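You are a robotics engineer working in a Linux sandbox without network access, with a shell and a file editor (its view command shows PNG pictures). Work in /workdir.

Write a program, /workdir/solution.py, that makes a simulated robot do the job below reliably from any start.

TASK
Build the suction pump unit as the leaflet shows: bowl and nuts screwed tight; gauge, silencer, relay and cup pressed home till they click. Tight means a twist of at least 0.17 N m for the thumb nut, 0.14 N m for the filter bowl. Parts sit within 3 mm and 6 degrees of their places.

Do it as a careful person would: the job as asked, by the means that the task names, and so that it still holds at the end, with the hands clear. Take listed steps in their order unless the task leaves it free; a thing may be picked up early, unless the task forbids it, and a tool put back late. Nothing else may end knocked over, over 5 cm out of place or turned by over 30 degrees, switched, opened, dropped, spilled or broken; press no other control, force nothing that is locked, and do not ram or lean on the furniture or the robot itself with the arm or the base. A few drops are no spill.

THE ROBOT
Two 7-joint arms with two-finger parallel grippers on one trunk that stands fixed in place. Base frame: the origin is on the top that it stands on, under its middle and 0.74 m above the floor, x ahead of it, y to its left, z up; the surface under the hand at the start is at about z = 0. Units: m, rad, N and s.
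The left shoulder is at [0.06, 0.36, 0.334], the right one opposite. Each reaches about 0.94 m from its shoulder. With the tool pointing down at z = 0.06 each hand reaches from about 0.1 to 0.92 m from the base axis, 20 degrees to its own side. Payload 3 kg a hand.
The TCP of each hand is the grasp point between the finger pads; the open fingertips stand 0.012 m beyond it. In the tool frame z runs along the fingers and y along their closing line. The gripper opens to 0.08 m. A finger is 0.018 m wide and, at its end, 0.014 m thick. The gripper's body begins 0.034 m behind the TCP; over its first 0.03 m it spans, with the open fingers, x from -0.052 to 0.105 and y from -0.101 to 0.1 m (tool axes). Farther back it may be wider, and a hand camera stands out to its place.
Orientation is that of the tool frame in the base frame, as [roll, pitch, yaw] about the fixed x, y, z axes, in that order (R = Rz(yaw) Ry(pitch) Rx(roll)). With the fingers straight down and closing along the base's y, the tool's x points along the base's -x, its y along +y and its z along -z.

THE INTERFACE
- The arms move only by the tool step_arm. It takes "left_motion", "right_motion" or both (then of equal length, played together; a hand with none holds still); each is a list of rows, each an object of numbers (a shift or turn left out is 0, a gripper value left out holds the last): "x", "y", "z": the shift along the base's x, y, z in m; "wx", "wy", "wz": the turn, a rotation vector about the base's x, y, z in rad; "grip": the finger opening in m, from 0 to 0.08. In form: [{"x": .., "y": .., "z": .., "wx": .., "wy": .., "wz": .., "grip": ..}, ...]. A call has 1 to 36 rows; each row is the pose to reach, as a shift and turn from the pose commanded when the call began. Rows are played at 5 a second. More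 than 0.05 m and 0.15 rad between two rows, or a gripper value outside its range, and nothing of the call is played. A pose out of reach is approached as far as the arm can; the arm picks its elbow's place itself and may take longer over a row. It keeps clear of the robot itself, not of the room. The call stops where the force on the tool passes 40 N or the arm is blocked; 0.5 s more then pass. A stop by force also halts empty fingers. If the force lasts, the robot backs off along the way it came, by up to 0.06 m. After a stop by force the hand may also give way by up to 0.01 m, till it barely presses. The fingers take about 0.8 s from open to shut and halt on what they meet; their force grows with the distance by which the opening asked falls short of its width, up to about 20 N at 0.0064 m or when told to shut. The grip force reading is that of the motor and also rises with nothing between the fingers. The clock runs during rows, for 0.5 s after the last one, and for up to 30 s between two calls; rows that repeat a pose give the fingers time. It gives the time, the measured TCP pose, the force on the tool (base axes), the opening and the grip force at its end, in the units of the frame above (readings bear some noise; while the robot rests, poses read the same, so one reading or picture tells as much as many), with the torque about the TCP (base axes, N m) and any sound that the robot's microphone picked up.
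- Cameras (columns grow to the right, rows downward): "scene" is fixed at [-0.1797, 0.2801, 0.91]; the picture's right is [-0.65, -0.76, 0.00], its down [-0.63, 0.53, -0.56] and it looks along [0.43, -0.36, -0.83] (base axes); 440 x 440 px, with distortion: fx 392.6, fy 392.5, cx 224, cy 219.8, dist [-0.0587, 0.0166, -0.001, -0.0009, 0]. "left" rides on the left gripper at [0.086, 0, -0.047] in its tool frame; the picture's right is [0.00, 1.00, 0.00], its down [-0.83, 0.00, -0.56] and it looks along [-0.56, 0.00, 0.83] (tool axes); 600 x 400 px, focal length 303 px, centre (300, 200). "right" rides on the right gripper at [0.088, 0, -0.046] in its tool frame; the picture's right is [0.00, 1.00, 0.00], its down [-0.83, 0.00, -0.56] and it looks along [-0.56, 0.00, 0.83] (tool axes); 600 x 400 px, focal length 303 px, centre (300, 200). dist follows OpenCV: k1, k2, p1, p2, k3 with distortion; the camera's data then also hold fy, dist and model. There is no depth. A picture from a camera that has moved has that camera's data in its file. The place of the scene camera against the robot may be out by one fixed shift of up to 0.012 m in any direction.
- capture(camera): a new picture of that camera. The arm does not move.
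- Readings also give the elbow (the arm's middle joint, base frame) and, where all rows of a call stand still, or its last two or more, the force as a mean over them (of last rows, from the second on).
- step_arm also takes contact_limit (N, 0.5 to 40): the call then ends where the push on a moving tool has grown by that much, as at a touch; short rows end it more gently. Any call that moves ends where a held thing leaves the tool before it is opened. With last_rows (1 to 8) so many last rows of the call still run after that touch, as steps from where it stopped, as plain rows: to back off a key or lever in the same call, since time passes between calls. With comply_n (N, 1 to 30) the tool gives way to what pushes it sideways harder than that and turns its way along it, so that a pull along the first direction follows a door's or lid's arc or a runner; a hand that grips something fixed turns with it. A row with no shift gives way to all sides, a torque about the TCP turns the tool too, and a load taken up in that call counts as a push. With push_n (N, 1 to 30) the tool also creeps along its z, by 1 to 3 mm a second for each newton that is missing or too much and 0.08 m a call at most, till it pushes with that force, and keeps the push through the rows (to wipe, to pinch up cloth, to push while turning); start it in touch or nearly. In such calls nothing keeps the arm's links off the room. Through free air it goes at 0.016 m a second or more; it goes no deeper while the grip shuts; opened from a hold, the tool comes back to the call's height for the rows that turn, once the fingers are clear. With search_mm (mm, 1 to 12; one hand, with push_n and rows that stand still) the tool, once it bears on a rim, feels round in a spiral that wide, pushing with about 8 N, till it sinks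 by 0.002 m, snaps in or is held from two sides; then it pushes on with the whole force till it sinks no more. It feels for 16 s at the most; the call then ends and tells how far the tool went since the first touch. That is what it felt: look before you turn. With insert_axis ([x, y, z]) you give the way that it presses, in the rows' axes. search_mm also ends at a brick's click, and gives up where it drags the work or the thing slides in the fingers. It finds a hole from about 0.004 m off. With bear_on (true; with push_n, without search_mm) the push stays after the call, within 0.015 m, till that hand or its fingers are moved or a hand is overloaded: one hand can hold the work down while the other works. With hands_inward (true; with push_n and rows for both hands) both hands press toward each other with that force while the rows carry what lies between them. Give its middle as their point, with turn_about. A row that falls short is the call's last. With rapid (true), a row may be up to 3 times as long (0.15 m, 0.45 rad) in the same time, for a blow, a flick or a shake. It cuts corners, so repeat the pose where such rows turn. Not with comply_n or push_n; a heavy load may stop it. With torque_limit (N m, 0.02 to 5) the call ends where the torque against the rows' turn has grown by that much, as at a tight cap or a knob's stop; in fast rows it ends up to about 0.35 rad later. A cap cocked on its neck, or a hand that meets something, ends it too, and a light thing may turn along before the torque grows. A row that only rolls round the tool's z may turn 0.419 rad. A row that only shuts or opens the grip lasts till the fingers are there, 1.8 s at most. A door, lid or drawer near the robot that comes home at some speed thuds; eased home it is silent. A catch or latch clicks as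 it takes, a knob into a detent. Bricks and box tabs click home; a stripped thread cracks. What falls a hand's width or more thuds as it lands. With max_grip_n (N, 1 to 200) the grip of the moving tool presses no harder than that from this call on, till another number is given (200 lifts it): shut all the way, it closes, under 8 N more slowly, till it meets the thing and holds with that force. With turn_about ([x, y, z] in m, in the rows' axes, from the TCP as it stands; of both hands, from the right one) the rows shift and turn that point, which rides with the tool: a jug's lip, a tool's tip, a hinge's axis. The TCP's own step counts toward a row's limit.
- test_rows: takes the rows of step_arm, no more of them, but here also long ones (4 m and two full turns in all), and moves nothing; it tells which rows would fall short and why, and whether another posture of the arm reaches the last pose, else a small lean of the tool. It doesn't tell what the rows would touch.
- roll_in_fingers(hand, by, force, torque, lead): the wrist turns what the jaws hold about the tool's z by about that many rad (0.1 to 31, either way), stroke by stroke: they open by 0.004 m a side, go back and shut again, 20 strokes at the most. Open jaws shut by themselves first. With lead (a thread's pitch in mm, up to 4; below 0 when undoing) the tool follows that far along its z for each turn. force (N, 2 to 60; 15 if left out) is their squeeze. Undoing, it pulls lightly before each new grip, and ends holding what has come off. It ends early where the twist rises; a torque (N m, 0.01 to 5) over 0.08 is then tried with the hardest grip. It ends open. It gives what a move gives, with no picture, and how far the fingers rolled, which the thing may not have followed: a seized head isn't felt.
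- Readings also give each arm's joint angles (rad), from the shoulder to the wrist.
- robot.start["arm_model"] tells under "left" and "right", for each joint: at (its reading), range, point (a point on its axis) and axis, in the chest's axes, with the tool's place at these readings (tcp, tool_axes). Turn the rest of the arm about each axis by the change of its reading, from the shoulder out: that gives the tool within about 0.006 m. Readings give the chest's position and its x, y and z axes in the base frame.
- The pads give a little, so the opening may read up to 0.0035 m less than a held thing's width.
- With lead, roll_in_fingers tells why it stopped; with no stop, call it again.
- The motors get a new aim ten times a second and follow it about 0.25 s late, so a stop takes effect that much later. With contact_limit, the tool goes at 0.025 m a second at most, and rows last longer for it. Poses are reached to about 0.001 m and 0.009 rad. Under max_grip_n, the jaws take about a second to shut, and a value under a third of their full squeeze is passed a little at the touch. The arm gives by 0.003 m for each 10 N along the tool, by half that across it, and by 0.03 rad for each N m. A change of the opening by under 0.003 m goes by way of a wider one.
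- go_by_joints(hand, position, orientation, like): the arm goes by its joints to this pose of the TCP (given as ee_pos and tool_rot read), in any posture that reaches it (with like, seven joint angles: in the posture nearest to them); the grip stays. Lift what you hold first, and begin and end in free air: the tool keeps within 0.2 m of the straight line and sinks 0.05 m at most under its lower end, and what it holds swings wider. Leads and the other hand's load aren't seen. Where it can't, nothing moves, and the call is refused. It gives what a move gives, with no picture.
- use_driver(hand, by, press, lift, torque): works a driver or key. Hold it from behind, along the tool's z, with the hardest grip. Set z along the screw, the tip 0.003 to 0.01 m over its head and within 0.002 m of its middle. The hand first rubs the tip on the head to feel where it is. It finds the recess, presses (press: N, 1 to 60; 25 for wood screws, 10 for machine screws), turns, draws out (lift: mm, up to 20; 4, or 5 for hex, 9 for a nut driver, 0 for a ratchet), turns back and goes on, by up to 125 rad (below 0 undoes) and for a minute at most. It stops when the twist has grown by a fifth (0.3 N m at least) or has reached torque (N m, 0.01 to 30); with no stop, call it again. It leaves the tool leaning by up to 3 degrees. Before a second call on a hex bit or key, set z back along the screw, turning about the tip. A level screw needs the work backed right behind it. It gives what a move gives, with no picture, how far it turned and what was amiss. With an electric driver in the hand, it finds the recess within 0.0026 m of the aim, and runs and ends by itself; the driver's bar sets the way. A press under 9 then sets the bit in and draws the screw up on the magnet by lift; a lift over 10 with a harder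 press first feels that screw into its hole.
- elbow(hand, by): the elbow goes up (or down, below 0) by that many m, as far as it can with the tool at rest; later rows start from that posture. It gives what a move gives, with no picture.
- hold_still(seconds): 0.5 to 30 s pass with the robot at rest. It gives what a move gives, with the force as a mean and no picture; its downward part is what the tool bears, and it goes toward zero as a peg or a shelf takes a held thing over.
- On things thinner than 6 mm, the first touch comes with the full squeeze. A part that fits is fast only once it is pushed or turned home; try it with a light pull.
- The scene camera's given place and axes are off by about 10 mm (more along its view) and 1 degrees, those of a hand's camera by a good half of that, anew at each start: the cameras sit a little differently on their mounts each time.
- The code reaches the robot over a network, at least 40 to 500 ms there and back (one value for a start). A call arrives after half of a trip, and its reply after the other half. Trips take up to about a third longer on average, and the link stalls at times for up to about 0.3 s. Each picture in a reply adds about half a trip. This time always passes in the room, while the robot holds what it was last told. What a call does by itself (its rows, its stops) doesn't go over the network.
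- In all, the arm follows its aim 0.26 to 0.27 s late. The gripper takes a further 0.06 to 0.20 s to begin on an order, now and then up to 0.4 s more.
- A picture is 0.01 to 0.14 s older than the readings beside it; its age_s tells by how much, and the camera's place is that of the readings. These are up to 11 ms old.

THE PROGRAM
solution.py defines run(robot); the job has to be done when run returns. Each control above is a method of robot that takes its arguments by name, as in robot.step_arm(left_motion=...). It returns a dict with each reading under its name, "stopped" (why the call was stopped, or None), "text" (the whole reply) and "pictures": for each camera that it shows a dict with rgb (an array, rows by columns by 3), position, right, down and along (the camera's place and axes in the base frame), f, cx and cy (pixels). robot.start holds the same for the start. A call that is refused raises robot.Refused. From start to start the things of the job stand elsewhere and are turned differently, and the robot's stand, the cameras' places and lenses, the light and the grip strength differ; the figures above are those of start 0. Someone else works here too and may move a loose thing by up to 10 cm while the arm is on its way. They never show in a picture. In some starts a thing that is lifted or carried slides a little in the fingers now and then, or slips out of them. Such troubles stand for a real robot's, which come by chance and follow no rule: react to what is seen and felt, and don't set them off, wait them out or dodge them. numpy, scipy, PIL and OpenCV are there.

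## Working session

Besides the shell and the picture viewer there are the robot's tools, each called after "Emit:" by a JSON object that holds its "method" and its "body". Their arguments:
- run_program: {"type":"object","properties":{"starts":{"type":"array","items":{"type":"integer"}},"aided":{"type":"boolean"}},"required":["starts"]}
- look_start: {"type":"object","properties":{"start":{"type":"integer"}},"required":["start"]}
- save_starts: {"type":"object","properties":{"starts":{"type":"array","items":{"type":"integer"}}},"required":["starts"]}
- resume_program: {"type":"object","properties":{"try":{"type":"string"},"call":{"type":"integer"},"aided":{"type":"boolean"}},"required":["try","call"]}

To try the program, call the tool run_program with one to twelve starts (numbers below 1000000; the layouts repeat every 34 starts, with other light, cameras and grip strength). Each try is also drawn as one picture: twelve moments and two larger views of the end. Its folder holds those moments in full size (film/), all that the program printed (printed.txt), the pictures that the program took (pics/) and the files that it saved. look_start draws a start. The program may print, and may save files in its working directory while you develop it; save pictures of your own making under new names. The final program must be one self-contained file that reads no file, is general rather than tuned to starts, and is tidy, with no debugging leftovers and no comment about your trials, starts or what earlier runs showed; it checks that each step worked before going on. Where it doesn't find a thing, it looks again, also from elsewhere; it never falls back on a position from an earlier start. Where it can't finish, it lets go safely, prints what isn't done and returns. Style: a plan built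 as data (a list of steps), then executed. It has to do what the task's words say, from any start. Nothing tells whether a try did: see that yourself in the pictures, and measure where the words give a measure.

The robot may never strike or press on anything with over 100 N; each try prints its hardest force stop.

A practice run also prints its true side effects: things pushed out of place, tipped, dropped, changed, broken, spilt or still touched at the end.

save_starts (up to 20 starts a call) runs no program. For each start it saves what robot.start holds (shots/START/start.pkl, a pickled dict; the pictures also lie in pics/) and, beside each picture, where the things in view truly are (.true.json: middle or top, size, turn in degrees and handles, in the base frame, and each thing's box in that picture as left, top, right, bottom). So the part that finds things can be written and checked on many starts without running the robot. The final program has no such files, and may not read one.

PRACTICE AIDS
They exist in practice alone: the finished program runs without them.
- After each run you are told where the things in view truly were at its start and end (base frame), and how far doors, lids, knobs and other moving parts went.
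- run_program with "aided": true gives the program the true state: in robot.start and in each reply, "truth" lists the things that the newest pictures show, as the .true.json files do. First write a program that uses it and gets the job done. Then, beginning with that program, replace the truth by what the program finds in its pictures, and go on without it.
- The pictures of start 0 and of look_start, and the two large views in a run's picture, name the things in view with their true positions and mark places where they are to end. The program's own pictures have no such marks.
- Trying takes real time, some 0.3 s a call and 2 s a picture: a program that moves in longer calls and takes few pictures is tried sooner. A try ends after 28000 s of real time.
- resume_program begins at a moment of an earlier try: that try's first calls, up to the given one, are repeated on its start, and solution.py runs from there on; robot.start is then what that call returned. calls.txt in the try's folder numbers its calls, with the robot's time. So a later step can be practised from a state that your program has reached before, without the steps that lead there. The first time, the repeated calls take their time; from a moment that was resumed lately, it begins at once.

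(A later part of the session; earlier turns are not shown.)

```bash
cd /workdir; cat src/a_geometry.py src/b_shapes.py
```

```text
"""Builds the suction pump unit with two arms.

The hand cameras find the work by fitting shape models to the edges and colours in their pictures.
Every move is checked against a model of the room, and every step of PLAN is checked before the next.
Lengths are in metres, except in the shape tables, which are in millimetres.
"""
from dataclasses import dataclass, field
from functools import cache, lru_cache
from itertools import product
from operator import itemgetter

import cv2
import numpy as np
from scipy.spatial import cKDTree
from scipy.spatial.transform import Rotation

MM = 0.001
QUARTER = np.pi / 2
UP = np.array([0.0, 0.0, 1.0])
DOWN = np.diag([-1.0, 1.0, -1.0])
inv = np.linalg.inv
first = itemgetter(0)


class Trouble(Exception):
    """Something that was tried did not work."""


# ---------------------------------------------------------------- poses

def norm(v):
    return np.sqrt(np.einsum('...i,...i', v, v))


def unit(v):
    v = np.asarray(v, float)
    return v / np.maximum(norm(v), 1e-12)[..., None]


def turn(axis, angle):
    """Rotation about the x, y or z axis (0, 1, 2), for one angle or an array of angles."""
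    angle = np.asarray(angle, float)
    i, j = (axis + 1) % 3, (axis + 2) % 3
    m = np.zeros(angle.shape + (3, 3))
    m[..., axis, axis] = 1
    m[..., i, i] = m[..., j, j] = np.cos(angle)
    m[..., j, i] = np.sin(angle)
    m[..., i, j] = -m[..., j, i]
    return m


def frame(rot=np.eye(3), pos=(0, 0, 0)):
    """Homogeneous poses from rotations and positions."""
    rot, pos = np.asarray(rot, float), np.asarray(pos, float)
    m = np.zeros(np.broadcast_shapes(rot.shape[:-2], pos.shape[:-1]) + (4, 4))
    m[..., :3, :3], m[..., :3, 3], m[..., 3, 3] = rot, pos, 1
    return m


def shift(*pos):
    return frame(pos=pos[0] if len(pos) == 1 else pos)


def spin(angle):
    return frame(turn(2, angle))


def apply(pose, points):
    """Points carried by one pose, or by each of an array of poses."""
    origin = pose[..., None, :3, 3] if pose.ndim > 2 else pose[:3, 3]
    return np.asarray(points) @ np.swapaxes(pose[..., :3, :3], -1, -2) + origin


def rotvec(rot):
    return Rotation.from_matrix(rot).as_rotvec()


def rotmat(vec):
    return Rotation.from_rotvec(vec).as_matrix()


def angle_between(a, b):
    return np.arccos(np.clip((unit(a) * unit(b)).sum(-1), -1, 1))


def swing(a, b):
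    """The shortest rotation that takes direction a to direction b."""
    axis = np.cross(a, b)
    if norm(axis) < 1e-9:
        axis = np.cross(a, [0.6, 0.8, 0.0])
    return rotmat(unit(axis) * angle_between(a, b))


def between(a, b, t):
    """Poses at the fractions t of the straight way from pose a to pose b."""
    t = np.asarray(t, float)[:, None]
    rot = rotmat(t * rotvec(b[:3, :3] @ a[:3, :3].T)) @ a[:3, :3]
    return frame(rot, a[:3, 3] + t * (b[:3, 3] - a[:3, 3]))


def spread(weights, count):
    """Evenly spaced marks along pieces of these lengths: each mark's piece and its fraction of that piece."""
    ends = np.cumsum(weights)
    marks = (np.arange(count) + 0.5) * ends[-1] / count
    which = np.searchsorted(ends, marks)
    return which, (1 - (ends[which] - marks) / weights[which])[:, None]


# ---------------------------------------------------------------- shapes

@dataclass
class Solid:
    """A convex piece between a lower and an upper ring of corners.

    Smooth sides and a soft upper rim show as edges only in outline, and a seamless lower rim never does.
    """
    lower: np.ndarray
    upper: np.ndarray
    paint: str
    smooth: bool = False
    soft: bool = False
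    seamless: bool = False


def rod(radius, z0, z1, paint='grey', at=(0, 0), flare=None, sides=None, phase=0.0, soft=False):
    """An upright cylinder, a cone that flares to another radius, or a prism with so many sides."""
    n = sides or int(np.clip(2 * round(0.8 * radius), 12, 28))
    t = phase + 2 * np.pi * np.arange(n) / n
    ring = np.c_[np.cos(t), np.sin(t)] * (1 if sides else 1 + (np.pi / n) ** 2 / 3)
    lower = np.c_[ring * radius + at, np.full(n, z0)]
    upper = np.c_[ring * (flare or radius) + at, np.full(n, z1)]
    return Solid(lower * MM, upper * MM, paint, not sides, soft, bool(flare))


def slab(x0, x1, y0, y1, z0, z1, paint='grey'):
    ring = np.array([[x0, y0], [x1, y0], [x1, y1], [x0, y1]], float)
    return Solid(np.c_[ring, np.full(4, z0)] * MM, np.c_[ring, np.full(4, z1)] * MM, paint)


def block(width, depth, z0, z1, paint, at=(0, 0)):
    return slab(at[0] - width / 2, at[0] + width / 2, at[1] - depth / 2, at[1] + depth / 2, z0, z1, paint)


def mouth(radius, z, at=(0, 0), paint='hole'):
    """The opening of a hole, drawn as a thin disc on the face."""
    return rod(radius, z - 0.03, z + 0.03, paint, at)


class Shape:
    """A rigid body made of convex solids, with its edges, its faces and points on its surface."""

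    def __init__(self, *solids, spacing=0.004):
        self.solids = solids
        self.planes, self.bounds = [], []
        edges, skin, normals, paints = [], [], [], []
        for k, s in enumerate(solids):
            n = len(s.lower)
            low, high = np.roll(s.lower, -1, 0), np.roll(s.upper, -1, 0)
            sides = unit(np.cross(low - s.lower, s.upper - s.lower))
            ends = unit([np.cross(s.lower[2] - s.lower[0], s.lower[1] - s.lower[0]),
                         np.cross(s.upper[1] - s.upper[0], s.upper[2] - s.upper[0])])
            faces = np.vstack([sides, ends])
            anchors = np.vstack([s.lower, s.lower[0], s.upper[0]])
            self.planes.append(np.c_[faces, -(faces * anchors).sum(1)].astype(np.float32))
            corners = np.vstack([s.lower, s.upper])
            self.bounds.append((corners.mean(0), norm(corners - corners.mean(0)).max()))
            for i in range(n):
                edges += [(s.lower[i], s.upper[i], sides[i - 1], sides[i], s.smooth, k),
                          (s.upper[i], high[i], ends[1], sides[i], s.soft, k)]
                if not s.seamless:
                    edges.append((s.lower[i], low[i], ends[0], sides[i], False, k))
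                for *quad, normal in ((s.lower[i], low[i], s.upper[i], high[i], sides[i]),
                                      (s.lower[i], low[i], s.lower.mean(0), s.lower.mean(0), ends[0]),
                                      (s.upper[i], high[i], s.upper.mean(0), s.upper.mean(0), ends[1])):
                    points = self._patch(*quad, spacing)
                    skin.append(points)
                    normals += [normal] * len(points)
                    paints += [s.paint] * len(points)
        self.tail, self.head, self.face_a, self.face_b, self.smooth, self.owner = map(np.array, zip(*edges))
        skin = np.vstack(skin)
        outer = self.distance(skin) > -1e-5
        self.skin, self.normals, self.paints = skin[outer], np.array(normals)[outer], np.array(paints)[outer]
        self.corners = np.vstack([np.vstack([s.lower, s.upper]) for s in solids])
        rims = [a + np.linspace(0, 1, int(norm(b - a) / spacing) + 2)[1:-1, None] * (b - a)
                for a, b in zip(self.tail, self.head)]
        self.cloud = np.vstack([self.corners, self.skin] + rims)
        self.middle = (self.corners.min(0) + self.corners.max(0)) / 2
        self.radius = norm(self.corners - self.middle).max()

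    @staticmethod
    def _patch(a, b, c, d, spacing):
        rows = max(1, round(norm(c + d - a - b) / 2 / spacing))
        points = []
        for v in (np.arange(rows) + 0.5) / rows:
            left, right = a + v * (c - a), b + v * (d - b)
            count = max(1, round(norm(right - left) / spacing))
            points.append(left + ((np.arange(count) + 0.5) / count)[:, None] * (right - left))
        return np.vstack(points)

    def centre_of(self, paint):
        """The middle of the faces of one paint, or of the whole surface if it has none."""
        return np.average(self.skin, 0, (self.paints == paint) + 1e-6)

    def edges_from(self, eye):
        """The edges that face an eye: sharp ones, and the outlines of round faces."""
        a, b = (((eye - self.tail) * face).sum(1) > 0 for face in (self.face_a, self.face_b))
        return np.flatnonzero(np.where(self.smooth, a != b, a | b))

    def distance(self, points):
        """Distance of points from the body: below zero inside, never more than the true one outside."""
        flat = points.reshape(-1, 3).T.astype(np.float32)
        nearest = [(planes[:, :3] @ flat + planes[:, 3:]).max(0) for planes in self.planes]
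        return np.min(nearest, 0).reshape(points.shape[:-1])

    def hides(self, eyes, points, slack=0.0004):
        """Whether the body lies between each point and its eye."""
        rays = eyes - points
        length = norm(rays)
        rays, points = (rays / length[:, None]).astype(np.float32), points.astype(np.float32)
        hidden = np.zeros(len(points), bool)
        for (centre, radius), planes in zip(self.bounds, self.planes):
            offset = centre - points
            miss = (offset * offset).sum(1) - np.maximum((offset * rays).sum(1), 0) ** 2
            near = np.flatnonzero((miss < radius ** 2) & ~hidden)
            if len(near):
                rate = planes[:, :3] @ rays[near].T
                cut = -(planes[:, :3] @ points[near].T + planes[:, 3:] + 2e-5) / np.where(rate == 0, 1e-9, rate)
                enter = np.where(rate < 0, cut, slack).max(0).clip(slack)
                hidden[near] = enter < np.minimum(np.where(rate >= 0, cut, 9).min(0), length[near])
        return hidden


@dataclass(eq=False)
class Thing:
    """A shape at a pose."""
    name: str
    shape: Shape
    pose: np.ndarray = field(default_factory=frame)

    @property
    def centre(self):
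        return apply(self.pose, self.shape.middle)

    @property
    def axis(self):
        return self.pose[:3, 2]

    def cloud(self):
        return apply(self.pose, self.shape.cloud)

    def distance(self, points):
        return self.shape.distance(apply(inv(self.pose), points))

    def hides(self, eyes, points):
        back = inv(self.pose)
        return self.shape.hides(apply(back, eyes), apply(back, points))

    def at(self, pose):
        return Thing(self.name, self.shape, pose)


# ---------------------------------------------------------------- the kit

def corner_guides(at, inner, thick, length, z0, z1):
    a, b, c = inner, inner + thick, inner + thick - length
    return [slab(*sorted((at[0] + sx * x0, at[0] + sx * b)), *sorted((at[1] + sy * y0, at[1] + sy * b)), z0, z1, 'dark')
            for sx, sy in product((-1, 1), (-1, 1)) for x0, y0 in ((a, c), (c, a))]


NEST, STUD_A, STUD_B, VENT, SOCKET = (-50, 42), (-100, 42), (0, 42), (52, 42), (97.4, 42)
BARB, PORT, FILTER, VALVE = (-98, -42), (-45, -42), (24, -42), (92, -42)
HEX = np.pi / 6
CHASSIS = Shape(
    block(240, 150, 0, 8, 'slate'), slab(-115.7, 115.7, -64, -20, 8, 25.5, 'steel'),
    rod(8.9, 25.5, 33.3, 'blue', PORT), mouth(4.5, 33.3, PORT),
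    rod(12.8, 25.5, 32.5, 'steel', FILTER), rod(3.4, 32.5, 48, 'brass', FILTER),
    block(29.6, 29.6, 25.5, 36.6, 'brass', VALVE), rod(4.4, 36.6, 65.7, 'steel', VALVE),
    rod(2.9, 65.7, 81.5, 'steel', VALVE),
    rod(8, 25.5, 33.2, 'brass', BARB, sides=6, phase=HEX), rod(2.9, 33.2, 42, 'brass', BARB),
    rod(9, 8, 27.3, 'brass', VENT, sides=6, phase=HEX), rod(7, 27.3, 31.6, 'blue', VENT), mouth(3.3, 31.6, VENT),
    *[s for at in (STUD_A, STUD_B) for s in (rod(5.8, 8, 45.9, 'brass', at, sides=6, phase=HEX),
                                             rod(2.9, 45.9, 63.3, 'steel', at))],
    *corner_guides(NEST, 21.3, 3.6, 12.7, 8, 27),
    block(35.3, 35.3, 8, 14, 'dark', SOCKET), *corner_guides(SOCKET, 14.7, 2.95, 13.3, 14, 24.2))
LARGE_BOARD = Shape(block(200, 250, 0, 8, 'wood'), *[block(8, 52, 8, 20, 'wood', (x, 85)) for x in (-34, 34)])
SMALL_BOARD = Shape(block(150, 230, 0, 8, 'wood'), rod(2.5, 8, 16, 'wood', (44, -79)),
                    *[s for x in (-42.4, 44.7) for s in (rod(9.3, 8, 28, 'wood', (x, 78)), mouth(4, 28, (x, 78)))])
PANEL = Shape(slab(0, 100, 0, 460, 0, 12, 'wood'), slab(1, 74, 17, 83, 12, 62, 'steel'), slab(1, 74, 107, 173, 12, 62, 'steel'),
              slab(1, 72, 195, 455, 12, 66, 'hole'), rod(19, 62, 78, 'dark', (50, 50)),
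              rod(15.5, 62, 104, 'amber', (50, 140), soft=True), spacing=0.008)


def on_leaflet(corners, paint, below=-0.1, above=0.1):
    """A patch of the leaflet's sloping face, from its corners across and up that face."""
    ring = np.array(corners, float)
    face = frame(turn(0, np.radians(57)), (0, -107, 0))
    return Solid(*[apply(face, np.c_[ring, np.full(len(ring), z)]) * MM for z in (below, above)], paint)


LEAFLET = Shape(on_leaflet([(-250, 0), (250, 0), (250, 368), (-250, 368)], 'grey', -2, 0),
                on_leaflet([(87, 18), (216, 18), (216, 96), (87, 96)], 'hole'),
                on_leaflet([(-102, 38), (18, 17), (36, 58), (-78, 82)], 'hole'), spacing=0.008)


@dataclass(eq=False)
class Kind:
    """A kind of part.

    marks: the paints that it is spotted by, each with the least and the greatest radius of its patch.
    tilts: the tilts of its axis that it may be found at, in degrees.
    sides: how many turns about its axis look alike; 0 if it is round.
    flips: whether its two ends are alike.
    """
    shape: Shape
    marks: dict
    tilts: tuple = (0, 25, 50, 70, 90, 110, 180)
    sides: int = 0
    flips: bool = False


KINDS = {
    'rubber pad': Kind(Shape(block(39.6, 39.6, 0, 12, 'red')), {'red': (5, 26)}, (0, 20, 45, 90), 4, True),
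    'vacuum pump': Kind(
        Shape(block(39.8, 39.8, 0, 21.4, 'grey'), rod(13.9, 21.4, 54, 'steel', soft=True),
              rod(11.8, 54, 56.6, 'dark', soft=True), rod(3.4, 56.6, 59.5, 'dark', soft=True)),
        {'dark': (3, 15)}, (0, 15, 90, 110), 4),
    'clamp plate': Kind(
        Shape(block(123.8, 45.6, 0, 5, 'blue'),
              *[mouth(radius, z, (x, 0), 'any') for radius, x in ((15, 0), (4.1, 50), (4.1, -50)) for z in (0, 5)]),
        {'blue': (8, 26)}, (0,), 2, True),
    'thumb nut': Kind(
        Shape(rod(6.6, 0, 4.2, 'brass'), rod(11.6, 4.2, 13, 'brass'), mouth(3.2, 0), mouth(3.2, 13), spacing=0.003),
        {'brass': (3.5, 16)}, (0, 20, 40, 65, 90, 120, 150, 180)),
    'valve coil': Kind(
        Shape(rod(13.9, 0, 30, 'dark'), mouth(5, 0), mouth(5, 30)), {'dark': (9, 22)}, (0, 20, 70, 90), flips=True),
    'filter element': Kind(
        Shape(rod(9.4, 0, 30, 'cream'), mouth(4.5, 0, paint='any'), mouth(4.5, 30, paint='any')),
        {'white': (2, 12)}, (0, 20, 70, 90), flips=True),
    'filter bowl': Kind(
        Shape(rod(17.8, 0, 11, 'dark'), rod(17.5, 11, 44, 'glass', soft=True),
              rod(17.5, 44, 47.6, 'glass', flare=14.4, soft=True)),
        {'glass': (7, 22)}, (0, 15, 75, 90, 105, 180)),
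    'vacuum gauge': Kind(
        Shape(rod(1.8, 0, 1.7, 'brass', flare=3.7, soft=True), rod(3.7, 1.7, 16.4, 'brass', flare=3.7),
              rod(7.5, 16.4, 24, 'brass'), rod(19.2, 24, 25.6, 'dark', flare=20.8, soft=True),
              rod(20.8, 25.6, 40.7, 'dark', flare=20.8, soft=True), mouth(19.1, 40.9, paint='white')),
        {'dark': (4, 24), 'white': (7, 22)}, (0, 20, 38, 55, 72, 90, 160, 180)),
    'bronze silencer': Kind(
        Shape(rod(1.3, 0, 2.1, 'brass', flare=2.8, soft=True), rod(2.8, 2.1, 16, 'brass', flare=2.8),
              rod(7.8, 16, 40, 'bronze', soft=True), rod(7.8, 40, 44, 'bronze', flare=4.9, soft=True), spacing=0.003),
        {'bronze': (4, 11)}, (0, 60, 75, 90, 105, 180)),
    'relay': Kind(Shape(block(25.4, 25.4, 0, 31.6, 'orange')), {'orange': (7, 22)}, (0, 20, 45, 70, 90), 4, True),
    'suction cup': Kind(
        Shape(rod(7.4, 0, 12.7, 'sky', soft=True), rod(7.4, 12.7, 17, 'sky', flare=11.9),
              rod(11.9, 17, 20.5, 'sky', flare=7.3), rod(7.3, 20.5, 28, 'sky', flare=13.5), spacing=0.003),
        {'sky': (4, 16)}, (0, 25, 55, 72, 90, 160, 180))}
```

```bash
cd /workdir; cat src/c_arms.py src/e_body.py
```

```text
# ---------------------------------------------------------------- the arms' geometry

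HANDS = ('right', 'left')
OTHER = {'left': 'right', 'right': 'left'}
BASES = {'left': np.array([0.06, 0.36, 0.0]), 'right': np.array([0.06, -0.36, 0.0])}
LINKS = [frame(turn(0, twist * QUARTER), (a, 0, 0)) @ shift(0, 0, d) for twist, a, d in (
    (0, 0, 0.334), (-1, 0, 0), (1, 0, 0.316), (1, 0.0825, 0), (-1, -0.0825, 0.384), (1, 0, 0), (1, 0.088, 0))]
TOOL = frame(turn(2, np.pi), (0, 0, 0.207))
# Joint angle = reading * sign + offset.
JOINT_SIGNS = {'left': np.array([-1, 1, -1, -1, -1, -1, -1]), 'right': np.array([1, 1, 1, -1, 1, -1, 1])}
JOINT_OFFSETS = np.array([0, 0, 0, 0, 0, np.pi, 0])

# Balls that cover each link: link, x, y, z, radius.
BALLS = np.array([
    (0, 0, -75, 0, 57), (0, 0, -20, 0, 60), (0, 0, -15, -70, 62), (0, 0, 0, -120, 60), (0, 0, 0, -170, 60),
    (1, 0, 0, 20, 60), (1, 0, 0, 75, 57), (1, 0, -70, 20, 62), (1, 0, -120, 0, 60), (1, 0, -170, 0, 58),
    (2, 0, 0, -100, 60), (2, 20, 10, -55, 60), (2, 82, 60, 0, 55), (2, 70, 25, -10, 58),
    (3, 0, 0, 20, 57), (3, 0, 0, 60, 55), (3, -50, 40, 20, 60), (3, -82, 95, 0, 60),
    (4, 0, 0, -230, 60), (4, 0, 30, -190, 52), (4, 0, 70, -140, 37), (4, 0, 80, -100, 36), (4, 0, 85, -55, 40),
    (4, 0, 80, 0, 52), (4, 0, 35, 0, 52),
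    (5, 0, 0, 5, 52), (5, 45, 10, 0, 52), (5, 88, 40, 0, 50), (5, 88, -15, 0, 48),
    (6, 0, 0, 75, 48), (6, 0, 65, 82, 27), (6, 0, -65, 88, 20)], float)
BALL_LINKS, BALL_CENTRES, BALL_RADII = BALLS[:, 0].astype(int), BALLS[:, 1:4] * MM, BALLS[:, 4] * MM
HAND_BALLS = np.array([(0, y, -64, 42) for y in (-75, -25, 25, 75)] + [
    (92, 0, -54, 26), (50, 0, -75, 22), (-35, 0, -63, 32), (0, 35, -10, 32), (0, -35, -10, 32)]) * MM
# The hand as boxes in the tool frame: x0, x1, y0, y1, z0, z1. A finger's y counts from its pad.
PALM_BOXES = [(-23, 23, -102, 102, -100, -34), (-31, 31, -45, 45, -100, -70), (-52, -20, -19, 19, -83, -42),
              (73, 107, -15, 15, -72, -35), (20, 80, -7, 7, -95, -58)]
FINGER_BOXES = [(-9, 9, 0, 14, -10, 12), (-10.5, 10.5, 6, 20, -20, -10), (-10.5, 10.5, 10, 26, -34, -20)]
WRIST_BOXES = [(-44, 44, -44, 44, -215, -100), (-28, 28, -92, -40, -150, -98), (-20, 20, 40, 85, -135, -100)]
POLE = Thing('pole', Shape(
    rod(20, 0, 1300, 'dark', (-8, 0), sides=8), rod(54, 0, 45, 'grey', (-8, 0), sides=12),
    rod(48, 45, 80, 'dark', (-8, 0), sides=8), slab(-125, 64, -30, 30, 72, 110, 'dark'), spacing=1))
FEET = Thing('feet', Shape(*[s for y in (-360, 360) for s in (
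    rod(80, 0, 140, 'white', (58, y), flare=62, sides=12),
    slab(-96, 58, y - 96, y + 96, 0, 20), slab(-75, 58, y - 82, y + 82, 20, 95))], spacing=1))
RESTS = {'left': np.array([0.3, -0.9, 0, -2.0, 0, 1.3, 0]), 'right': np.array([0, -0.9, 0, -2.0, 0, 1.3, 0])}


def forward(hand, q):
    """The poses of the seven links and of the tool, for one posture or an array of postures."""
    q = np.asarray(q, float)
    pose, poses = shift(BASES[hand]), []
    for k, link in enumerate(LINKS):
        pose = pose @ link @ spin(q[..., k])
        poses.append(pose)
    return np.stack(poses + [pose @ TOOL], -3)


def inverse(hand, pose, q7):
    """The two postures that reach a tool pose for each angle of the last joint; NaN where there is none."""
    wrist = pose @ inv(TOOL) @ spin(-q7) @ inv(LINKS[6])
    to_shoulder = BASES[hand] + LINKS[0][:3, 3] - wrist[..., :3, 3]
    offset, upper, fore = LINKS[3][0, 3], -LINKS[2][1, 3], LINKS[4][1, 3]
    a, b = np.hypot(upper, offset), np.hypot(fore, offset)
    with np.errstate(invalid='ignore'):
        q4 = (np.arccos((a * a + b * b - norm(to_shoulder) ** 2) / (2 * a * b))
              + np.arctan2(upper, offset) + np.arctan2(fore, offset) - 2 * np.pi)
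        in4 = turn(2, -q4) @ [-offset, -upper, 0] - [-offset, fore, 0]
        in6 = np.einsum('...ji,...j->...i', wrist[..., :3, :3], to_shoulder)
        spread = np.arccos(in4[..., 1] / norm(in6[..., :2]))
    postures = []
    for side in (1, -1):
        q6 = (np.arctan2(in6[..., 0], in6[..., 1]) + side * spread + 1) % (2 * np.pi) - 1
        r5 = wrist[..., :3, :3] @ turn(2, -q6) @ turn(0, -QUARTER)
        in5 = np.einsum('...ji,...j->...i', r5, to_shoulder) * np.sign(in4[..., :1])
        q5 = np.arctan2(-in5[..., 1], in5[..., 0])
        r3 = r5 @ turn(2, -q5) @ turn(0, QUARTER) @ turn(2, -q4) @ turn(0, -QUARTER)
        for lean in (1, -1):
            q1 = np.arctan2(lean * r3[..., 1, 2], lean * r3[..., 0, 2])
            q2 = lean * np.arccos(np.clip(r3[..., 2, 2], -1, 1))
            q3 = np.arctan2(lean * r3[..., 2, 1], -lean * r3[..., 2, 0])
            postures.append(np.stack([q1, q2, q3, q4, q5, q6, q7 + 0 * q1], -1))
    return np.stack(postures, -2)


def follow(hand, q, poses):
    """The postures along a row of tool poses when the joints move as little as they can."""
    q, postures = np.array(q, float), []
    for pose in poses:
        for _ in range(3):
            links = forward(hand, q)
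            axes, tool = links[:7, :3, 2], links[7]
            jacobian = np.hstack([np.cross(axes, tool[:3, 3] - links[:7, :3, 3]), axes]).T
            miss = np.r_[pose[:3, 3] - tool[:3, 3], rotvec(pose[:3, :3] @ tool[:3, :3].T)]
            q = q + jacobian.T @ np.linalg.solve(jacobian @ jacobian.T + 1e-4 * np.eye(6), miss)
        postures.append(q if norm(miss[:3]) < 0.003 else q * np.nan)
    return np.array(postures)


def link_balls(links):
    carriers = links[..., BALL_LINKS, :, :]
    return np.einsum('...bij,bj->...bi', carriers[..., :3, :3], BALL_CENTRES) + carriers[..., :3, 3]


def hand_boxes(opening, fingers_only=False):
    boxes = [] if fingers_only else list(PALM_BOXES)
    half = opening / 2 / MM
    for x0, x1, y0, y1, z0, z1 in FINGER_BOXES:
        boxes += [(x0, x1, half + y0, half + y1, z0, z1), (x0, x1, -half - y1, -half - y0, z0, z1)]
    return np.array(boxes).reshape(-1, 3, 2) * MM


def box_points(boxes, spacing):
    """Points along the edges of boxes."""
    points = []
    for box in boxes:
        ticks = [np.linspace(low, high, int((high - low) / spacing) + 2) for low, high in box]
        grid = np.stack(np.meshgrid(*ticks), -1).reshape(-1, 3)
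        points.append(grid[(grid[:, :, None] == box).any(2).sum(1) >= 2])
    return np.vstack(points)


def box_distance(boxes, points):
    """Signed distance from points to the nearest of some boxes."""
    points, nearest = points.astype(np.float32), np.inf
    for box in boxes.astype(np.float32):
        x, y, z = (np.abs(points[..., k] - box[k].mean()) - (box[k, 1] - box[k, 0]) / 2 for k in range(3))
        outside = np.sqrt(np.maximum(x, 0) ** 2 + np.maximum(y, 0) ** 2 + np.maximum(z, 0) ** 2)
        nearest = np.minimum(nearest, outside + np.minimum(np.maximum(np.maximum(x, y), z), 0))
    return nearest


def arm_balls(hand, q):
    """Centres and radii of balls that cover an arm with its hand."""
    links = forward(hand, q)
    return np.vstack([link_balls(links), apply(links[7], HAND_BALLS[:, :3])]), np.r_[BALL_RADII, HAND_BALLS[:, 3]]


class Space:
    """What one arm has to keep clear of: furniture, the things on the table, the other arm and itself.

    Gaps to the robot's own body are counted short, since its controls insist on more room there.
    """

    def __init__(self, hand, limits, furniture, things, other_q, other_hand=True):
        self.hand, self.limits, self.furniture = hand, limits, furniture
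        self.points = np.vstack([t.cloud() for t in things] + [np.full((1, 3), 9.0)]).astype(np.float32)
        self.tree = cKDTree(self.points, balanced_tree=False)
        count = None if other_hand else len(BALLS) - 3
        self.balls, self.radii = (part[:count] for part in arm_balls(OTHER[hand], other_q))

    def hand_gap(self, poses, opening, load=None, reach=0.04):
        """The room round the hand, and round a load given as points in the tool frame, at each tool pose."""
        boxes = hand_boxes(opening)
        if load is not None:
            boxes = np.vstack([boxes, np.stack([load.min(0), load.max(0)], -1)[None]])
        probes = apply(poses, box_points(boxes, 0.03))
        low, high = probes.min(1) - reach, probes.max(1) + reach
        gap = np.minimum(reach, probes[..., 2].min(1))
        for thing, margin in [(t, 0) for t in self.furniture] + [(POLE, 0.006), (FEET, 0.012)]:
            near = (gap > -0.002) & (thing.distance((low + high) / 2) < norm(high - low) / 2)
            gap[near] = np.minimum(gap[near], thing.distance(probes[near]).min(1) - margin)
        back = inv(poses)
        gap = np.minimum(gap, (box_distance(boxes, apply(back, self.balls)) - self.radii).min(1) - 0.02)
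        for k in np.flatnonzero((low[:, 2] < 0.1) & (gap > -0.002)):
            near = self.points[((self.points > low[k]) & (self.points < high[k])).all(1)]
            if len(near):
                gap[k] = min(gap[k], box_distance(boxes, apply(back[k], near)).min())
        return gap

    def arm_gap(self, q):
        """The room round the arm's links in each posture."""
        links = forward(self.hand, q)
        balls = link_balls(links)
        free, far, near, inner = BALL_LINKS >= 2, BALL_LINKS >= 4, BALL_LINKS <= 1, BALL_LINKS <= 3
        gaps = [balls[:, free, 2] - BALL_RADII[free],
                self.tree.query(balls[:, far], distance_upper_bound=0.11)[0] - BALL_RADII[far],
                POLE.distance(balls[:, free]) - BALL_RADII[free],
                FEET.distance(balls[:, far]) - BALL_RADII[far] - 0.035,
                (norm(balls[:, :, None] - self.balls) - self.radii).min(2) - BALL_RADII - 0.01,
                (norm(balls[:, far, None] - balls[:, None, near]) - BALL_RADII[near]).min(2) - BALL_RADII[far] - 0.005,
                box_distance(hand_boxes(0.08), apply(inv(links[:, 7]), balls[:, inner])) - BALL_RADII[inner] - 0.015]
        return np.hstack(gaps + [thing.distance(balls) - BALL_RADII for thing in self.furniture]).min(1)

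    def joint_room(self, q):
        return np.nan_to_num(np.minimum(q - self.limits[0], self.limits[1] - q), nan=-1).min(-1)

    def strain(self, q):
        """How awkward each posture is: twisted, near a joint's end or near a straight wrist."""
        room = np.minimum(q - self.limits[0], self.limits[1] - q)
        tight = np.maximum(0, 1 - room / [0.4, 0.3, 0.4, 0.2, 0.4, 0.4, 0.4])
        twist = q ** 2 @ [0.03, 0, 0.3, 0, 0.15, 0, 0.01]
        return twist + 2 * (tight ** 2).sum(-1) + 4 * np.maximum(0, q[..., 3] + 0.9) ** 2

    def postures(self, pose, margin=0.012):
        """Postures that reach a pose with the links in the clear, the best first, and their costs."""
        q7 = np.arange(self.limits[0, 6] + 0.05, self.limits[1, 6] - 0.05, 0.06)
        q = inverse(self.hand, pose, q7).reshape(-1, 7)
        q = q[self.joint_room(q) > 0.04]
        q = q[np.argsort(self.strain(q))[:40]]
        if not len(q):
            return q, np.zeros(0)
        gap = self.arm_gap(q)
        cost = self.strain(q) + 2 * np.maximum(0, 1 - gap / 0.05) ** 2
        order = [k for k in np.argsort(cost) if gap[k] > margin]
        return q[order], cost[order]

    def route(self, start, goal, opening, load=None):
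        """Postures to pass on the way from start to goal, the goal included; None where there is no way."""
        def slack(q):
            hand = self.hand_gap(forward(self.hand, q)[:, 7], opening, load)
            return np.minimum(hand - 0.03, self.arm_gap(q) - 0.02)

        ends = np.array([start, goal])
        allowed = np.minimum(slack(ends), 0) - 0.002

        def clear(a, b):
            q = np.linspace(a, b, int(np.abs(b - a).max() / 0.05) + 2)
            away = np.abs(q[:, None] - ends).max(2)
            need = np.minimum((allowed + 0.02 * np.maximum(away - 0.3, 0)).min(1), 0)
            return all((slack(q[k::4]) >= need[k::4]).all() for k in (2, 0, 1, 3) if len(q) > k)

        if clear(start, goal):
            return [goal]
        random = np.random.default_rng(0)
        trees = [[[start]], [[goal]]]
        lifted = [follow(self.hand, q, shift(np.outer([0.04, 0.08, 0.12], UP)) @ forward(self.hand, q)[7])[-1]
                  for q in ends]
        for attempt in range(120):
            side = attempt % 2
            tree = trees[side]
            if attempt < 2:
                path, via = tree[0], lifted[side]
            else:
                path = tree[random.integers(len(tree))]
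                via = path[-1] + random.uniform(0, 0.7) * (ends[1 - side] - path[-1]) + random.normal(0, 0.3, 7)
                via[1] -= 0.15
            if self.joint_room(via) < 0.08 or slack(via[None])[0] < 0 or not clear(path[-1], via):
                continue
            tree.append(path + [via])
            for far in sorted(trees[1 - side], key=lambda p: len(p) + norm(p[-1] - via))[:3]:
                if clear(via, far[-1]):
                    way = tree[-1] + far[::-1]
                    return (way[::-1] if side else way)[1:]
        return None


# ---------------------------------------------------------------- the robot

class Body:
    """The robot's controls and its latest readings."""

    def __init__(self, robot):
        self.robot, self.reading = robot, robot.start
        self.limits = {h: np.sort(np.array(robot.start['arm_model'][h]['range']).T * JOINT_SIGNS[h] + JOINT_OFFSETS, 0)
                       for h in HANDS}

    def call(self, control, **arguments):
        try:
            reply = getattr(self.robot, control)(**arguments)
        except self.robot.Refused as refusal:
            raise Trouble(f'{control} was refused: {refusal}') from None
        if 'clock' in reply:
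            self.reading = reply
        return reply

    def joints(self, hand):
        return np.array(self.reading[hand + '_joint angles']) * JOINT_SIGNS[hand] + JOINT_OFFSETS

    def pose(self, hand):
        rot = Rotation.from_euler('xyz', self.reading[hand + '_tool_rot']).as_matrix()
        return frame(rot, self.reading[hand + '_ee_pos'])

    def opening(self, hand):
        return self.reading[hand + '_opening']

    def force(self, hand):
        return np.array(self.reading[hand + '_force'])

    def swing_to(self, hand, q):
        """Goes by the joints, in pieces short enough for the robot to take the way as planned."""
        start = self.joints(hand)
        for pieces in range(1, 7):
            stops = np.linspace(start, q, 8 * pieces + 1)
            track = forward(hand, stops)[:, 7, :3, 3]
            legs = [track[8 * k:8 * k + 9] for k in range(pieces)]
            if all(norm(leg - np.linspace(leg[0], leg[-1], 9)).max() < 0.12
                   and leg[:, 2].min() > leg[[0, -1], 2].min() - 0.03 for leg in legs):
                break
        for stop in stops[8::8]:
            pose = forward(hand, stop)[7]
            reply = self.call('go_by_joints', hand=hand, position=pose[:3, 3].tolist(),
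                              orientation=Rotation.from_matrix(pose[:3, :3]).as_euler('xyz').tolist(),
                              like=((stop - JOINT_OFFSETS) * JOINT_SIGNS[hand]).tolist())
            if reply['stopped']:
                raise Trouble(reply['stopped'])
```

```bash
cd /workdir; cat src/d1_edges.py src/d2_colour.py
```

```text
# ---------------------------------------------------------------- pictures

MOUNT = frame(np.array([[0, 1, 0], [-0.8266, 0, -0.563], [-0.563, 0, 0.8266]]).T, (0.087, 0, -0.0465))


def sample(image, uv):
    """Bilinear samples of an image at points of any array shape."""
    flat = (uv.reshape(-1, 2) - 0.5).astype(np.float32)
    padded = np.vstack([flat, np.zeros((-len(flat) % 512 or 512, 2), np.float32)]).reshape(-1, 512, 2)
    values = cv2.remap(image, padded, None, cv2.INTER_LINEAR, borderMode=cv2.BORDER_REPLICATE)
    return values.reshape((-1,) + image.shape[2:])[:len(flat)].reshape(uv.shape[:-1] + image.shape[2:])


@dataclass(eq=False)
class Camera:
    """What has been learnt about a hand camera: how far it sits off its given place, and its colour cast."""
    hand: str
    correction: np.ndarray = field(default_factory=frame)
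    greys: list = field(default_factory=list)


class View:
    """One picture of a hand camera."""

    def __init__(self, picture, camera, opening=0.08):
        self.camera, self.rgb = camera, np.asarray(picture['rgb'], np.uint8)
        axes = np.array([picture['right'], picture['down'], picture['along']], float).T
        self.given = frame(Rotation.from_matrix(axes).as_matrix(), picture['position'])
        self.focal, self.centre = picture['f'], np.array([picture['cx'], picture['cy']])
        self.size = np.array(self.rgb.shape[1::-1])
        self.fine = cv2.GaussianBlur(self.rgb.astype(np.uint16) * 256, (0, 0), 0.6)
        camera.greys.append(grey_of(self.rgb))
        self.fingers = Thing('fingers', finger_shape(round(opening, 3)), self.given @ inv(MOUNT))

    @property
    def pose(self):
        return self.given @ self.camera.correction

    @property
    def eye(self):
        return self.pose[:3, 3]

    def project(self, points):
        local = (points - self.eye) @ self.pose[:3, :3]
        return local[..., :2] / np.maximum(local[..., 2:], 1e-4) * self.focal + self.centre

    def rays(self, uv):
        flat = (np.asarray(uv, float) - self.centre) / self.focal
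        return unit(np.concatenate([flat, np.ones(flat.shape[:-1] + (1,))], -1)) @ self.pose[:3, :3].T

    def on_level(self, uv, z):
        rays = self.rays(uv)
        return self.eye + rays * ((z - self.eye[2]) / np.minimum(rays[..., 2:], -1e-3))

    def shows(self, points, occluders=(), border=3):
        """Whether each point is in the picture and hidden neither by the fingers nor by the occluders."""
        uv = self.project(points)
        seen = ((uv > border) & (uv < self.size - border)).all(-1)
        for thing in (self.fingers, *occluders):
            index = np.flatnonzero(seen)
            if len(index):
                seen[index] = ~thing.hides(self.eye, points[index])
        return seen


@cache
def finger_shape(opening):
    boxes = hand_boxes(opening, fingers_only=True) / MM + [-1.5, 1.5]
    return Shape(*[slab(*box.ravel()) for box in boxes], spacing=1)


# ---------------------------------------------------------------- fitting shapes to edges

FREE, FLAT, FIXED = np.ones(6), np.array([1, 1, 0, 0, 0, 1]), np.zeros(6)


def outline(view, thing, occluders=(), pitch=3.0):
    """Points on the edges of a thing that the view shows, and the edges' directions, in the thing's frame."""
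    shape = thing.shape
    index = shape.edges_from(apply(inv(thing.pose), view.eye))
    tail, head = shape.tail[index], shape.head[index]
    length = np.minimum(norm(view.project(apply(thing.pose, head)) - view.project(apply(thing.pose, tail))), 500)
    which, t = spread(length, int(length.sum() / pitch) + 1)
    points = tail[which] + t * (head - tail)[which]
    seen = view.shows(apply(thing.pose, points), (thing, *occluders))
    return points[seen], unit(head - tail)[which][seen], index[which][seen]


def across(view, points, directions):
    """Pixel places of edge points, and the edges' normals there."""
    uv = view.project(points)
    tangent = unit(view.project(points + MM * directions) - uv)
    return uv, tangent[..., ::-1] * [-1, 1]


def contrast(a, b):
    """How clearly two colours differ, from 0 to 1."""
    step = norm(a - b) / (6 + np.minimum(norm(a), norm(b)) * 0.025)
    return step ** 2 / (1 + step ** 2)


def find_edges(view, uv, normal, reach):
    """For each point the offset along its normal to the likeliest edge, and that edge's weight."""
    count = int(2 * reach) + 3
    offsets = np.arange(-count, count + 1) * 0.5
    line = sample(view.fine, uv[:, None] + offsets[:, None] * normal[:, None]) / np.float32(256)
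    rise, offsets = norm(line[:, 2:] - line[:, :-2]), offsets[2:-2]
    before, peak, after = rise[:, :-2], rise[:, 1:-1], rise[:, 2:]
    weight = contrast(line[:, 4:], line[:, :-4]) * ((peak >= before) & (peak > after))
    best = (weight * (1 + 0.15 * np.log1p(peak)) * np.exp(-(offsets / reach) ** 2)).argmax(1)
    pick = np.arange(len(uv)), best
    nudge = (before[pick] - after[pick]) / np.minimum(before[pick] - 2 * peak[pick] + after[pick], -1e-6) / 4
    return offsets[best] + np.clip(nudge, -0.25, 0.25), weight[pick]


class Match:
    """Points on a thing's edges, each paired with the edge line that a picture shows near it."""

    def __init__(self, view, thing, reach, occluders=(), pitch=3.0):
        self.view, self.reach = view, reach
        self.points, directions, self.edges = outline(view, thing, occluders, pitch)
        uv, self.normal = across(view, apply(thing.pose, self.points), directions @ thing.pose[:3, :3].T)
        self.miss, self.weight = find_edges(view, uv, self.normal, reach)
        self.line = (uv * self.normal).sum(1) + self.miss

    def equations(self, pose):
        """The points at a pose, their pixel shifts per metre of motion, their misses and robust weights."""
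        view, points = self.view, apply(pose, self.points)
        local = (points - view.eye) @ view.pose[:3, :3]
        lean = (self.normal * local[:, :2]).sum(1) / local[:, 2]
        slope = (np.c_[self.normal, -lean] * view.focal / local[:, 2:]) @ view.pose[:3, :3].T
        miss = self.line - (view.project(points) * self.normal).sum(1)
        return points, slope, miss, self.weight / (1 + (miss / (0.4 * self.reach)) ** 2)


def nudged(pose, twist, pivot):
    """A pose shifted by twist[:3] and turned by twist[3:] about a pivot."""
    return frame(rotmat(twist[3:]), pivot + twist[:3]) @ shift(-pivot) @ pose


def solve(thing, matches, freedom=FREE, cameras=(), prior=None):
    """One Gauss-Newton step for a thing's pose, and for the corrections of the cameras named.

    A prior is a pose that the thing is believed to have, with the spread of each of its six coordinates.
    """
    size = 6 + 6 * len(cameras)
    stiffness, pull = np.diag([4e4] * 3 + [20.0] * 3 + [1e3] * (size - 6)), np.zeros(size)
    for match in matches:
        points, slope, miss, weight = match.equations(thing.pose)
        rows, view = np.zeros((len(miss), size)), match.view
        rows[:, :6] = np.c_[slope, np.cross(points - thing.centre, slope)] * freedom
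        if view.camera in cameras:
            at, axes = 6 + 6 * cameras.index(view.camera), view.pose[:3, :3]
            rows[:, at:at + 6] = -np.c_[slope @ axes, np.cross(points - view.eye, slope) @ axes]
        stiffness += rows.T @ (rows * weight[:, None])
        pull += rows.T @ (weight * miss)
    if prior is not None:
        belief, firmness = thing.at(prior[0]), 9 * freedom / np.square(prior[1])
        stiffness[:6, :6] += np.diag(firmness)
        pull[:6] += firmness * np.r_[belief.centre - thing.centre, rotvec(belief.pose[:3, :3] @ thing.pose[:3, :3].T)]
    step = np.linalg.solve(stiffness, pull).reshape(-1, 6)
    for camera, twist in zip(cameras, step[1:]):
        camera.correction = camera.correction @ frame(rotmat(twist[3:]), twist[:3])
    return thing.at(nudged(thing.pose, step[0], thing.centre))


def fit(thing, views, reaches=(4, 3, 2, 1.5), freedom=FREE, occluders=(), cameras=(), prior=None):
    """A thing moved so that its edges lie on those in the pictures."""
    for reach in reaches:
        matches = [Match(view, thing, reach, occluders) for view in views]
        for _ in range(2):
            thing = solve(thing, matches, freedom, cameras, prior)
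    return thing


# ---------------------------------------------------------------- colours and templates

# Redness and blueness against green, their spread along and across that tint, and the range of log brightness.
PAINTS = {
    'red': (0.52, -0.03, 0.10, 0.03, -1.2, 2), 'orange': (0.37, -0.25, 0.10, 0.035, -0.9, 2),
    'bronze': (0.34, -0.25, 0.07, 0.025, -0.8, 0.4), 'brass': (0.19, -0.43, 0.075, 0.045, -1.1, 2),
    'amber': (0.33, -0.36, 0.08, 0.05, -0.8, 2),
    'wood': (0.16, -0.20, 0.04, 0.02, -0.8, 2), 'blue': (-0.28, 0.42, 0.08, 0.04, -1, 2),
    'glass': (-0.13, 0.13, 0.05, 0.015, -0.45, 2), 'sky': (-0.12, 0.08, 0.035, 0.012, -0.6, 2),
    'slate': (-0.07, 0.10, 0.03, 0.018, -1.5, -0.2), 'dark': (0.0, 0.02, 0.07, 0.05, -9, -0.7),
    'white': (0.0, -0.015, 0.04, 0.025, 0.18, 2), 'cream': (0.012, -0.042, 0.02, 0.015, -0.55, 2),
    'grey': (0.0, -0.005, 0.05, 0.04, -0.6, 2), 'steel': (-0.01, 0.03, 0.07, 0.06, -0.65, 2),
    'hole': (0.0, 0.01, 9, 9, -9, -0.4), 'any': (0.0, 0.01, 9, 9, -9, 9)}
LAYERS = {paint: k for k, paint in enumerate(PAINTS)}
PLAIN = ('cream', 'grey', 'steel', 'hole', 'any')
BEARINGS, PAD = 8, 64


def grey_of(rgb):
    """The commonest near-neutral colour of a picture, which is that of the table and the walls."""
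    pixels = rgb[:300:4, ::4].reshape(-1, 3).astype(float)
    pixels = np.vstack([pixels[(pixels.min(1) > 50) & (pixels.max(1) < 250)], np.ones(3)])
    tints, grey = pixels / pixels.mean(1, keepdims=True), np.ones(3)
    for width in (0.12, 0.06, 0.04, 0.04):
        weight = np.exp(-(norm(tints - grey) / width) ** 2)
        grey = weight @ tints / weight.sum()
    return grey


def colour_features(rgb, grey):
    """Redness and blueness against green, and log brightness against the table nearby, for each pixel."""
    balanced = cv2.GaussianBlur(rgb.astype(np.float32), (0, 0), 0.7) / grey.astype(np.float32)
    red, green, blue = cv2.split(cv2.resize(balanced, None, fx=1 / 8, fy=1 / 8, interpolation=cv2.INTER_AREA) + 1)
    ground = (blue < 1.03 * green) & (blue > 0.55 * green) & (red < 1.4 * green) & (red > 0.5 * np.percentile(red, 70))
    weight = ground.astype(np.float32) + np.float32(1e-4)
    for _ in range(2):
        total, count = (cv2.GaussianBlur(a, (0, 0), 3.5) + 0.05 * cv2.GaussianBlur(a, (0, 0), 12)
                        for a in (weight * red, weight))
        level = total / count
        weight = ground / (1 + (np.log(red / level) / 0.12) ** 2) + np.float32(1e-4)
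    red, green, blue = cv2.split(balanced)
    level, bright = cv2.resize(level, red.shape[::-1]), np.maximum(np.maximum(red, green), blue)
    scale = bright + 0.15 * level
    return (red - green) / scale, (blue - green) / scale, np.log((bright + 0.05 * level) / (1.05 * level))


@lru_cache(5)
def layers(view):
    """For each pixel of a padded picture, how well it matches each paint, and an edge of each bearing."""
    red, blue, light = colour_features(view.rgb, np.median(view.camera.greys, 0))
    maps = []
    for r, b, along, athwart, low, high in PAINTS.values():
        c, s = unit([r, b]).astype(np.float32)
        miss = ((((red - r) * c + (blue - b) * s) / along) ** 2 + (((blue - b) * c - (red - r) * s) / athwart) ** 2
                + (np.maximum(np.maximum(low - light, light - high), 0) / 0.07) ** 2)
        maps.append(1 / (1 + (miss / 4) ** 2))
    logs = cv2.GaussianBlur(np.log(view.rgb + np.float32(25)), (0, 0), 1.0)
    dx, dy = (cv2.Sobel(logs, -1, *order) / 8 for order in ((1, 0), (0, 1)))
    xx, xy, yy = (np.einsum('...i,...i', *pair) for pair in ((dx, dx), (dx, dy), (dy, dy)))
    energy, coherence = xx + yy, np.hypot(xx - yy, 2 * xy) + 1e-9
    ridge = energy / (energy + 0.025 ** 2) * np.sqrt(energy / (cv2.dilate(energy, np.ones((5, 5))) + 1e-9))
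    for bearing in np.arange(BEARINGS, dtype=np.float32) * np.pi / BEARINGS:
        agreement = ((xx - yy) * np.cos(2 * bearing) + 2 * xy * np.sin(2 * bearing)) / coherence
        maps.append(ridge * np.maximum(agreement, 0) ** 2)
    stack = np.full((len(maps), *(view.size[::-1] + 2 * PAD)), 50, np.uint8)
    fingers = np.zeros(view.size[::-1], np.uint8)
    for solid in view.fingers.shape.solids:
        corners = view.project(apply(view.fingers.pose, np.vstack([solid.lower, solid.upper])))
        cv2.fillConvexPoly(fingers, cv2.convexHull(corners.astype(np.int32)), 1)
    for layer, values in zip(stack, maps):
        layer[PAD:-PAD, PAD:-PAD] = np.where(fingers, 50, 255 * values)
    return stack


@cache
def template(shape, direction):
    """Where a shape seen from a direction has its paints, its edges, and the background just outside it."""
    count = 48 if shape.radius < 0.08 else 120
    eye = shape.middle + unit(direction) * max(0.22, 2.5 * shape.radius)
    facing = (shape.normals * unit(eye - shape.skin)).sum(1)
    seen = np.flatnonzero(facing > 0.05)
    seen = seen[~shape.hides(eye, shape.skin[seen])]
    area = {paint: facing[seen][shape.paints[seen] == paint].sum() for paint in set(shape.paints[seen])}
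    weights = facing[seen] * [(0.01 if paint == 'any' else area[paint] ** -0.5) for paint in shape.paints[seen]]
    faces = seen[np.argsort(shape.paints[seen], kind='stable')]
    faces = faces[spread(weights[np.argsort(shape.paints[seen], kind='stable')], count)[0]]

    index = shape.edges_from(eye)
    tail, run = shape.tail[index], shape.head[index] - shape.tail[index]
    which, t = spread(norm(np.cross(run, unit(eye - tail))), 6 * count)
    points, run, owners = tail[which] + t * run[which], unit(run[which]), shape.owner[index][which]
    seen = ~shape.hides(eye, points)
    points, run, owners = points[seen], run[seen], owners[seen]
    edges = spread(np.ones(len(points)), count)[0]

    aside = unit(np.cross(run, eye - points)) * max(0.003, 0.06 * shape.radius)
    halo, paints = np.vstack([points + aside, points - aside]), np.tile([shape.solids[k].paint for k in owners], 2)
    outside = ~shape.hides(eye, 2 * halo - eye)
    vivid = outside & ~np.isin(paints, PLAIN)
    ring = spread(vivid + 1e-6 * outside + 1e-12, count // 2)[0]
    ring_layers = [LAYERS[paint if vivid.any() else 'white'] for paint in paints[ring]]
    return (np.vstack([shape.skin[faces], points[edges], halo[ring]]), run[edges],
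            np.array([LAYERS[paint] for paint in shape.paints[faces]] + [0] * count + ring_layers))


def scan(view, shape, poses, shifts=((0, 0),), thinning=1):
    """How well a picture shows a shape at each pose, moved by each shift in pixels: paint, edges and clear halo."""
    back = np.einsum('nji,nj->ni', poses[:, :3, :3], view.eye - poses[:, :3, 3]) - shape.middle
    directions, which = np.unique(np.rint(unit(back) * (7 if shape.radius < 0.08 else 2)), axis=0, return_inverse=True)
    points, run, layer = (np.array(part)[which.ravel(), ::thinning]
                          for part in zip(*[template(shape, tuple(d)) for d in directions]))
    count, rot = run.shape[1], np.swapaxes(poses[:, :3, :3], 1, 2)
    points = points @ rot + poses[:, None, :3, 3]
    normal = across(view, points[:, count:2 * count], run @ rot)[1]
    bearing = np.rint(np.arctan2(normal[..., 1], normal[..., 0]) / np.pi * BEARINGS).astype(int) % BEARINGS
    layer[:, count:2 * count] = len(PAINTS) + bearing
    stack, shifts = layers(view), np.asarray(shifts)
    reach = np.abs(shifts).max()
    uv = np.clip(np.floor(view.project(points)) + PAD, reach, view.size + 2 * PAD - 1 - reach).astype(int)
    flat = (layer * stack.shape[1] + uv[..., 1]) * stack.shape[2] + uv[..., 0]
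    values = stack.take(flat.T[:, :, None].astype(np.int32) + (shifts @ [1, stack.shape[2]]).astype(np.int32))
    paint, edges, halo = (part.sum(0, np.uint16) / (255 * len(part)) for part in np.split(values, [count, 2 * count]))
    return paint, edges, 1 - halo


def likeness(view, shape, poses, shifts=((0, 0),)):
    paint, edges, clear = scan(view, shape, poses, shifts)
    return paint * edges * clear
```

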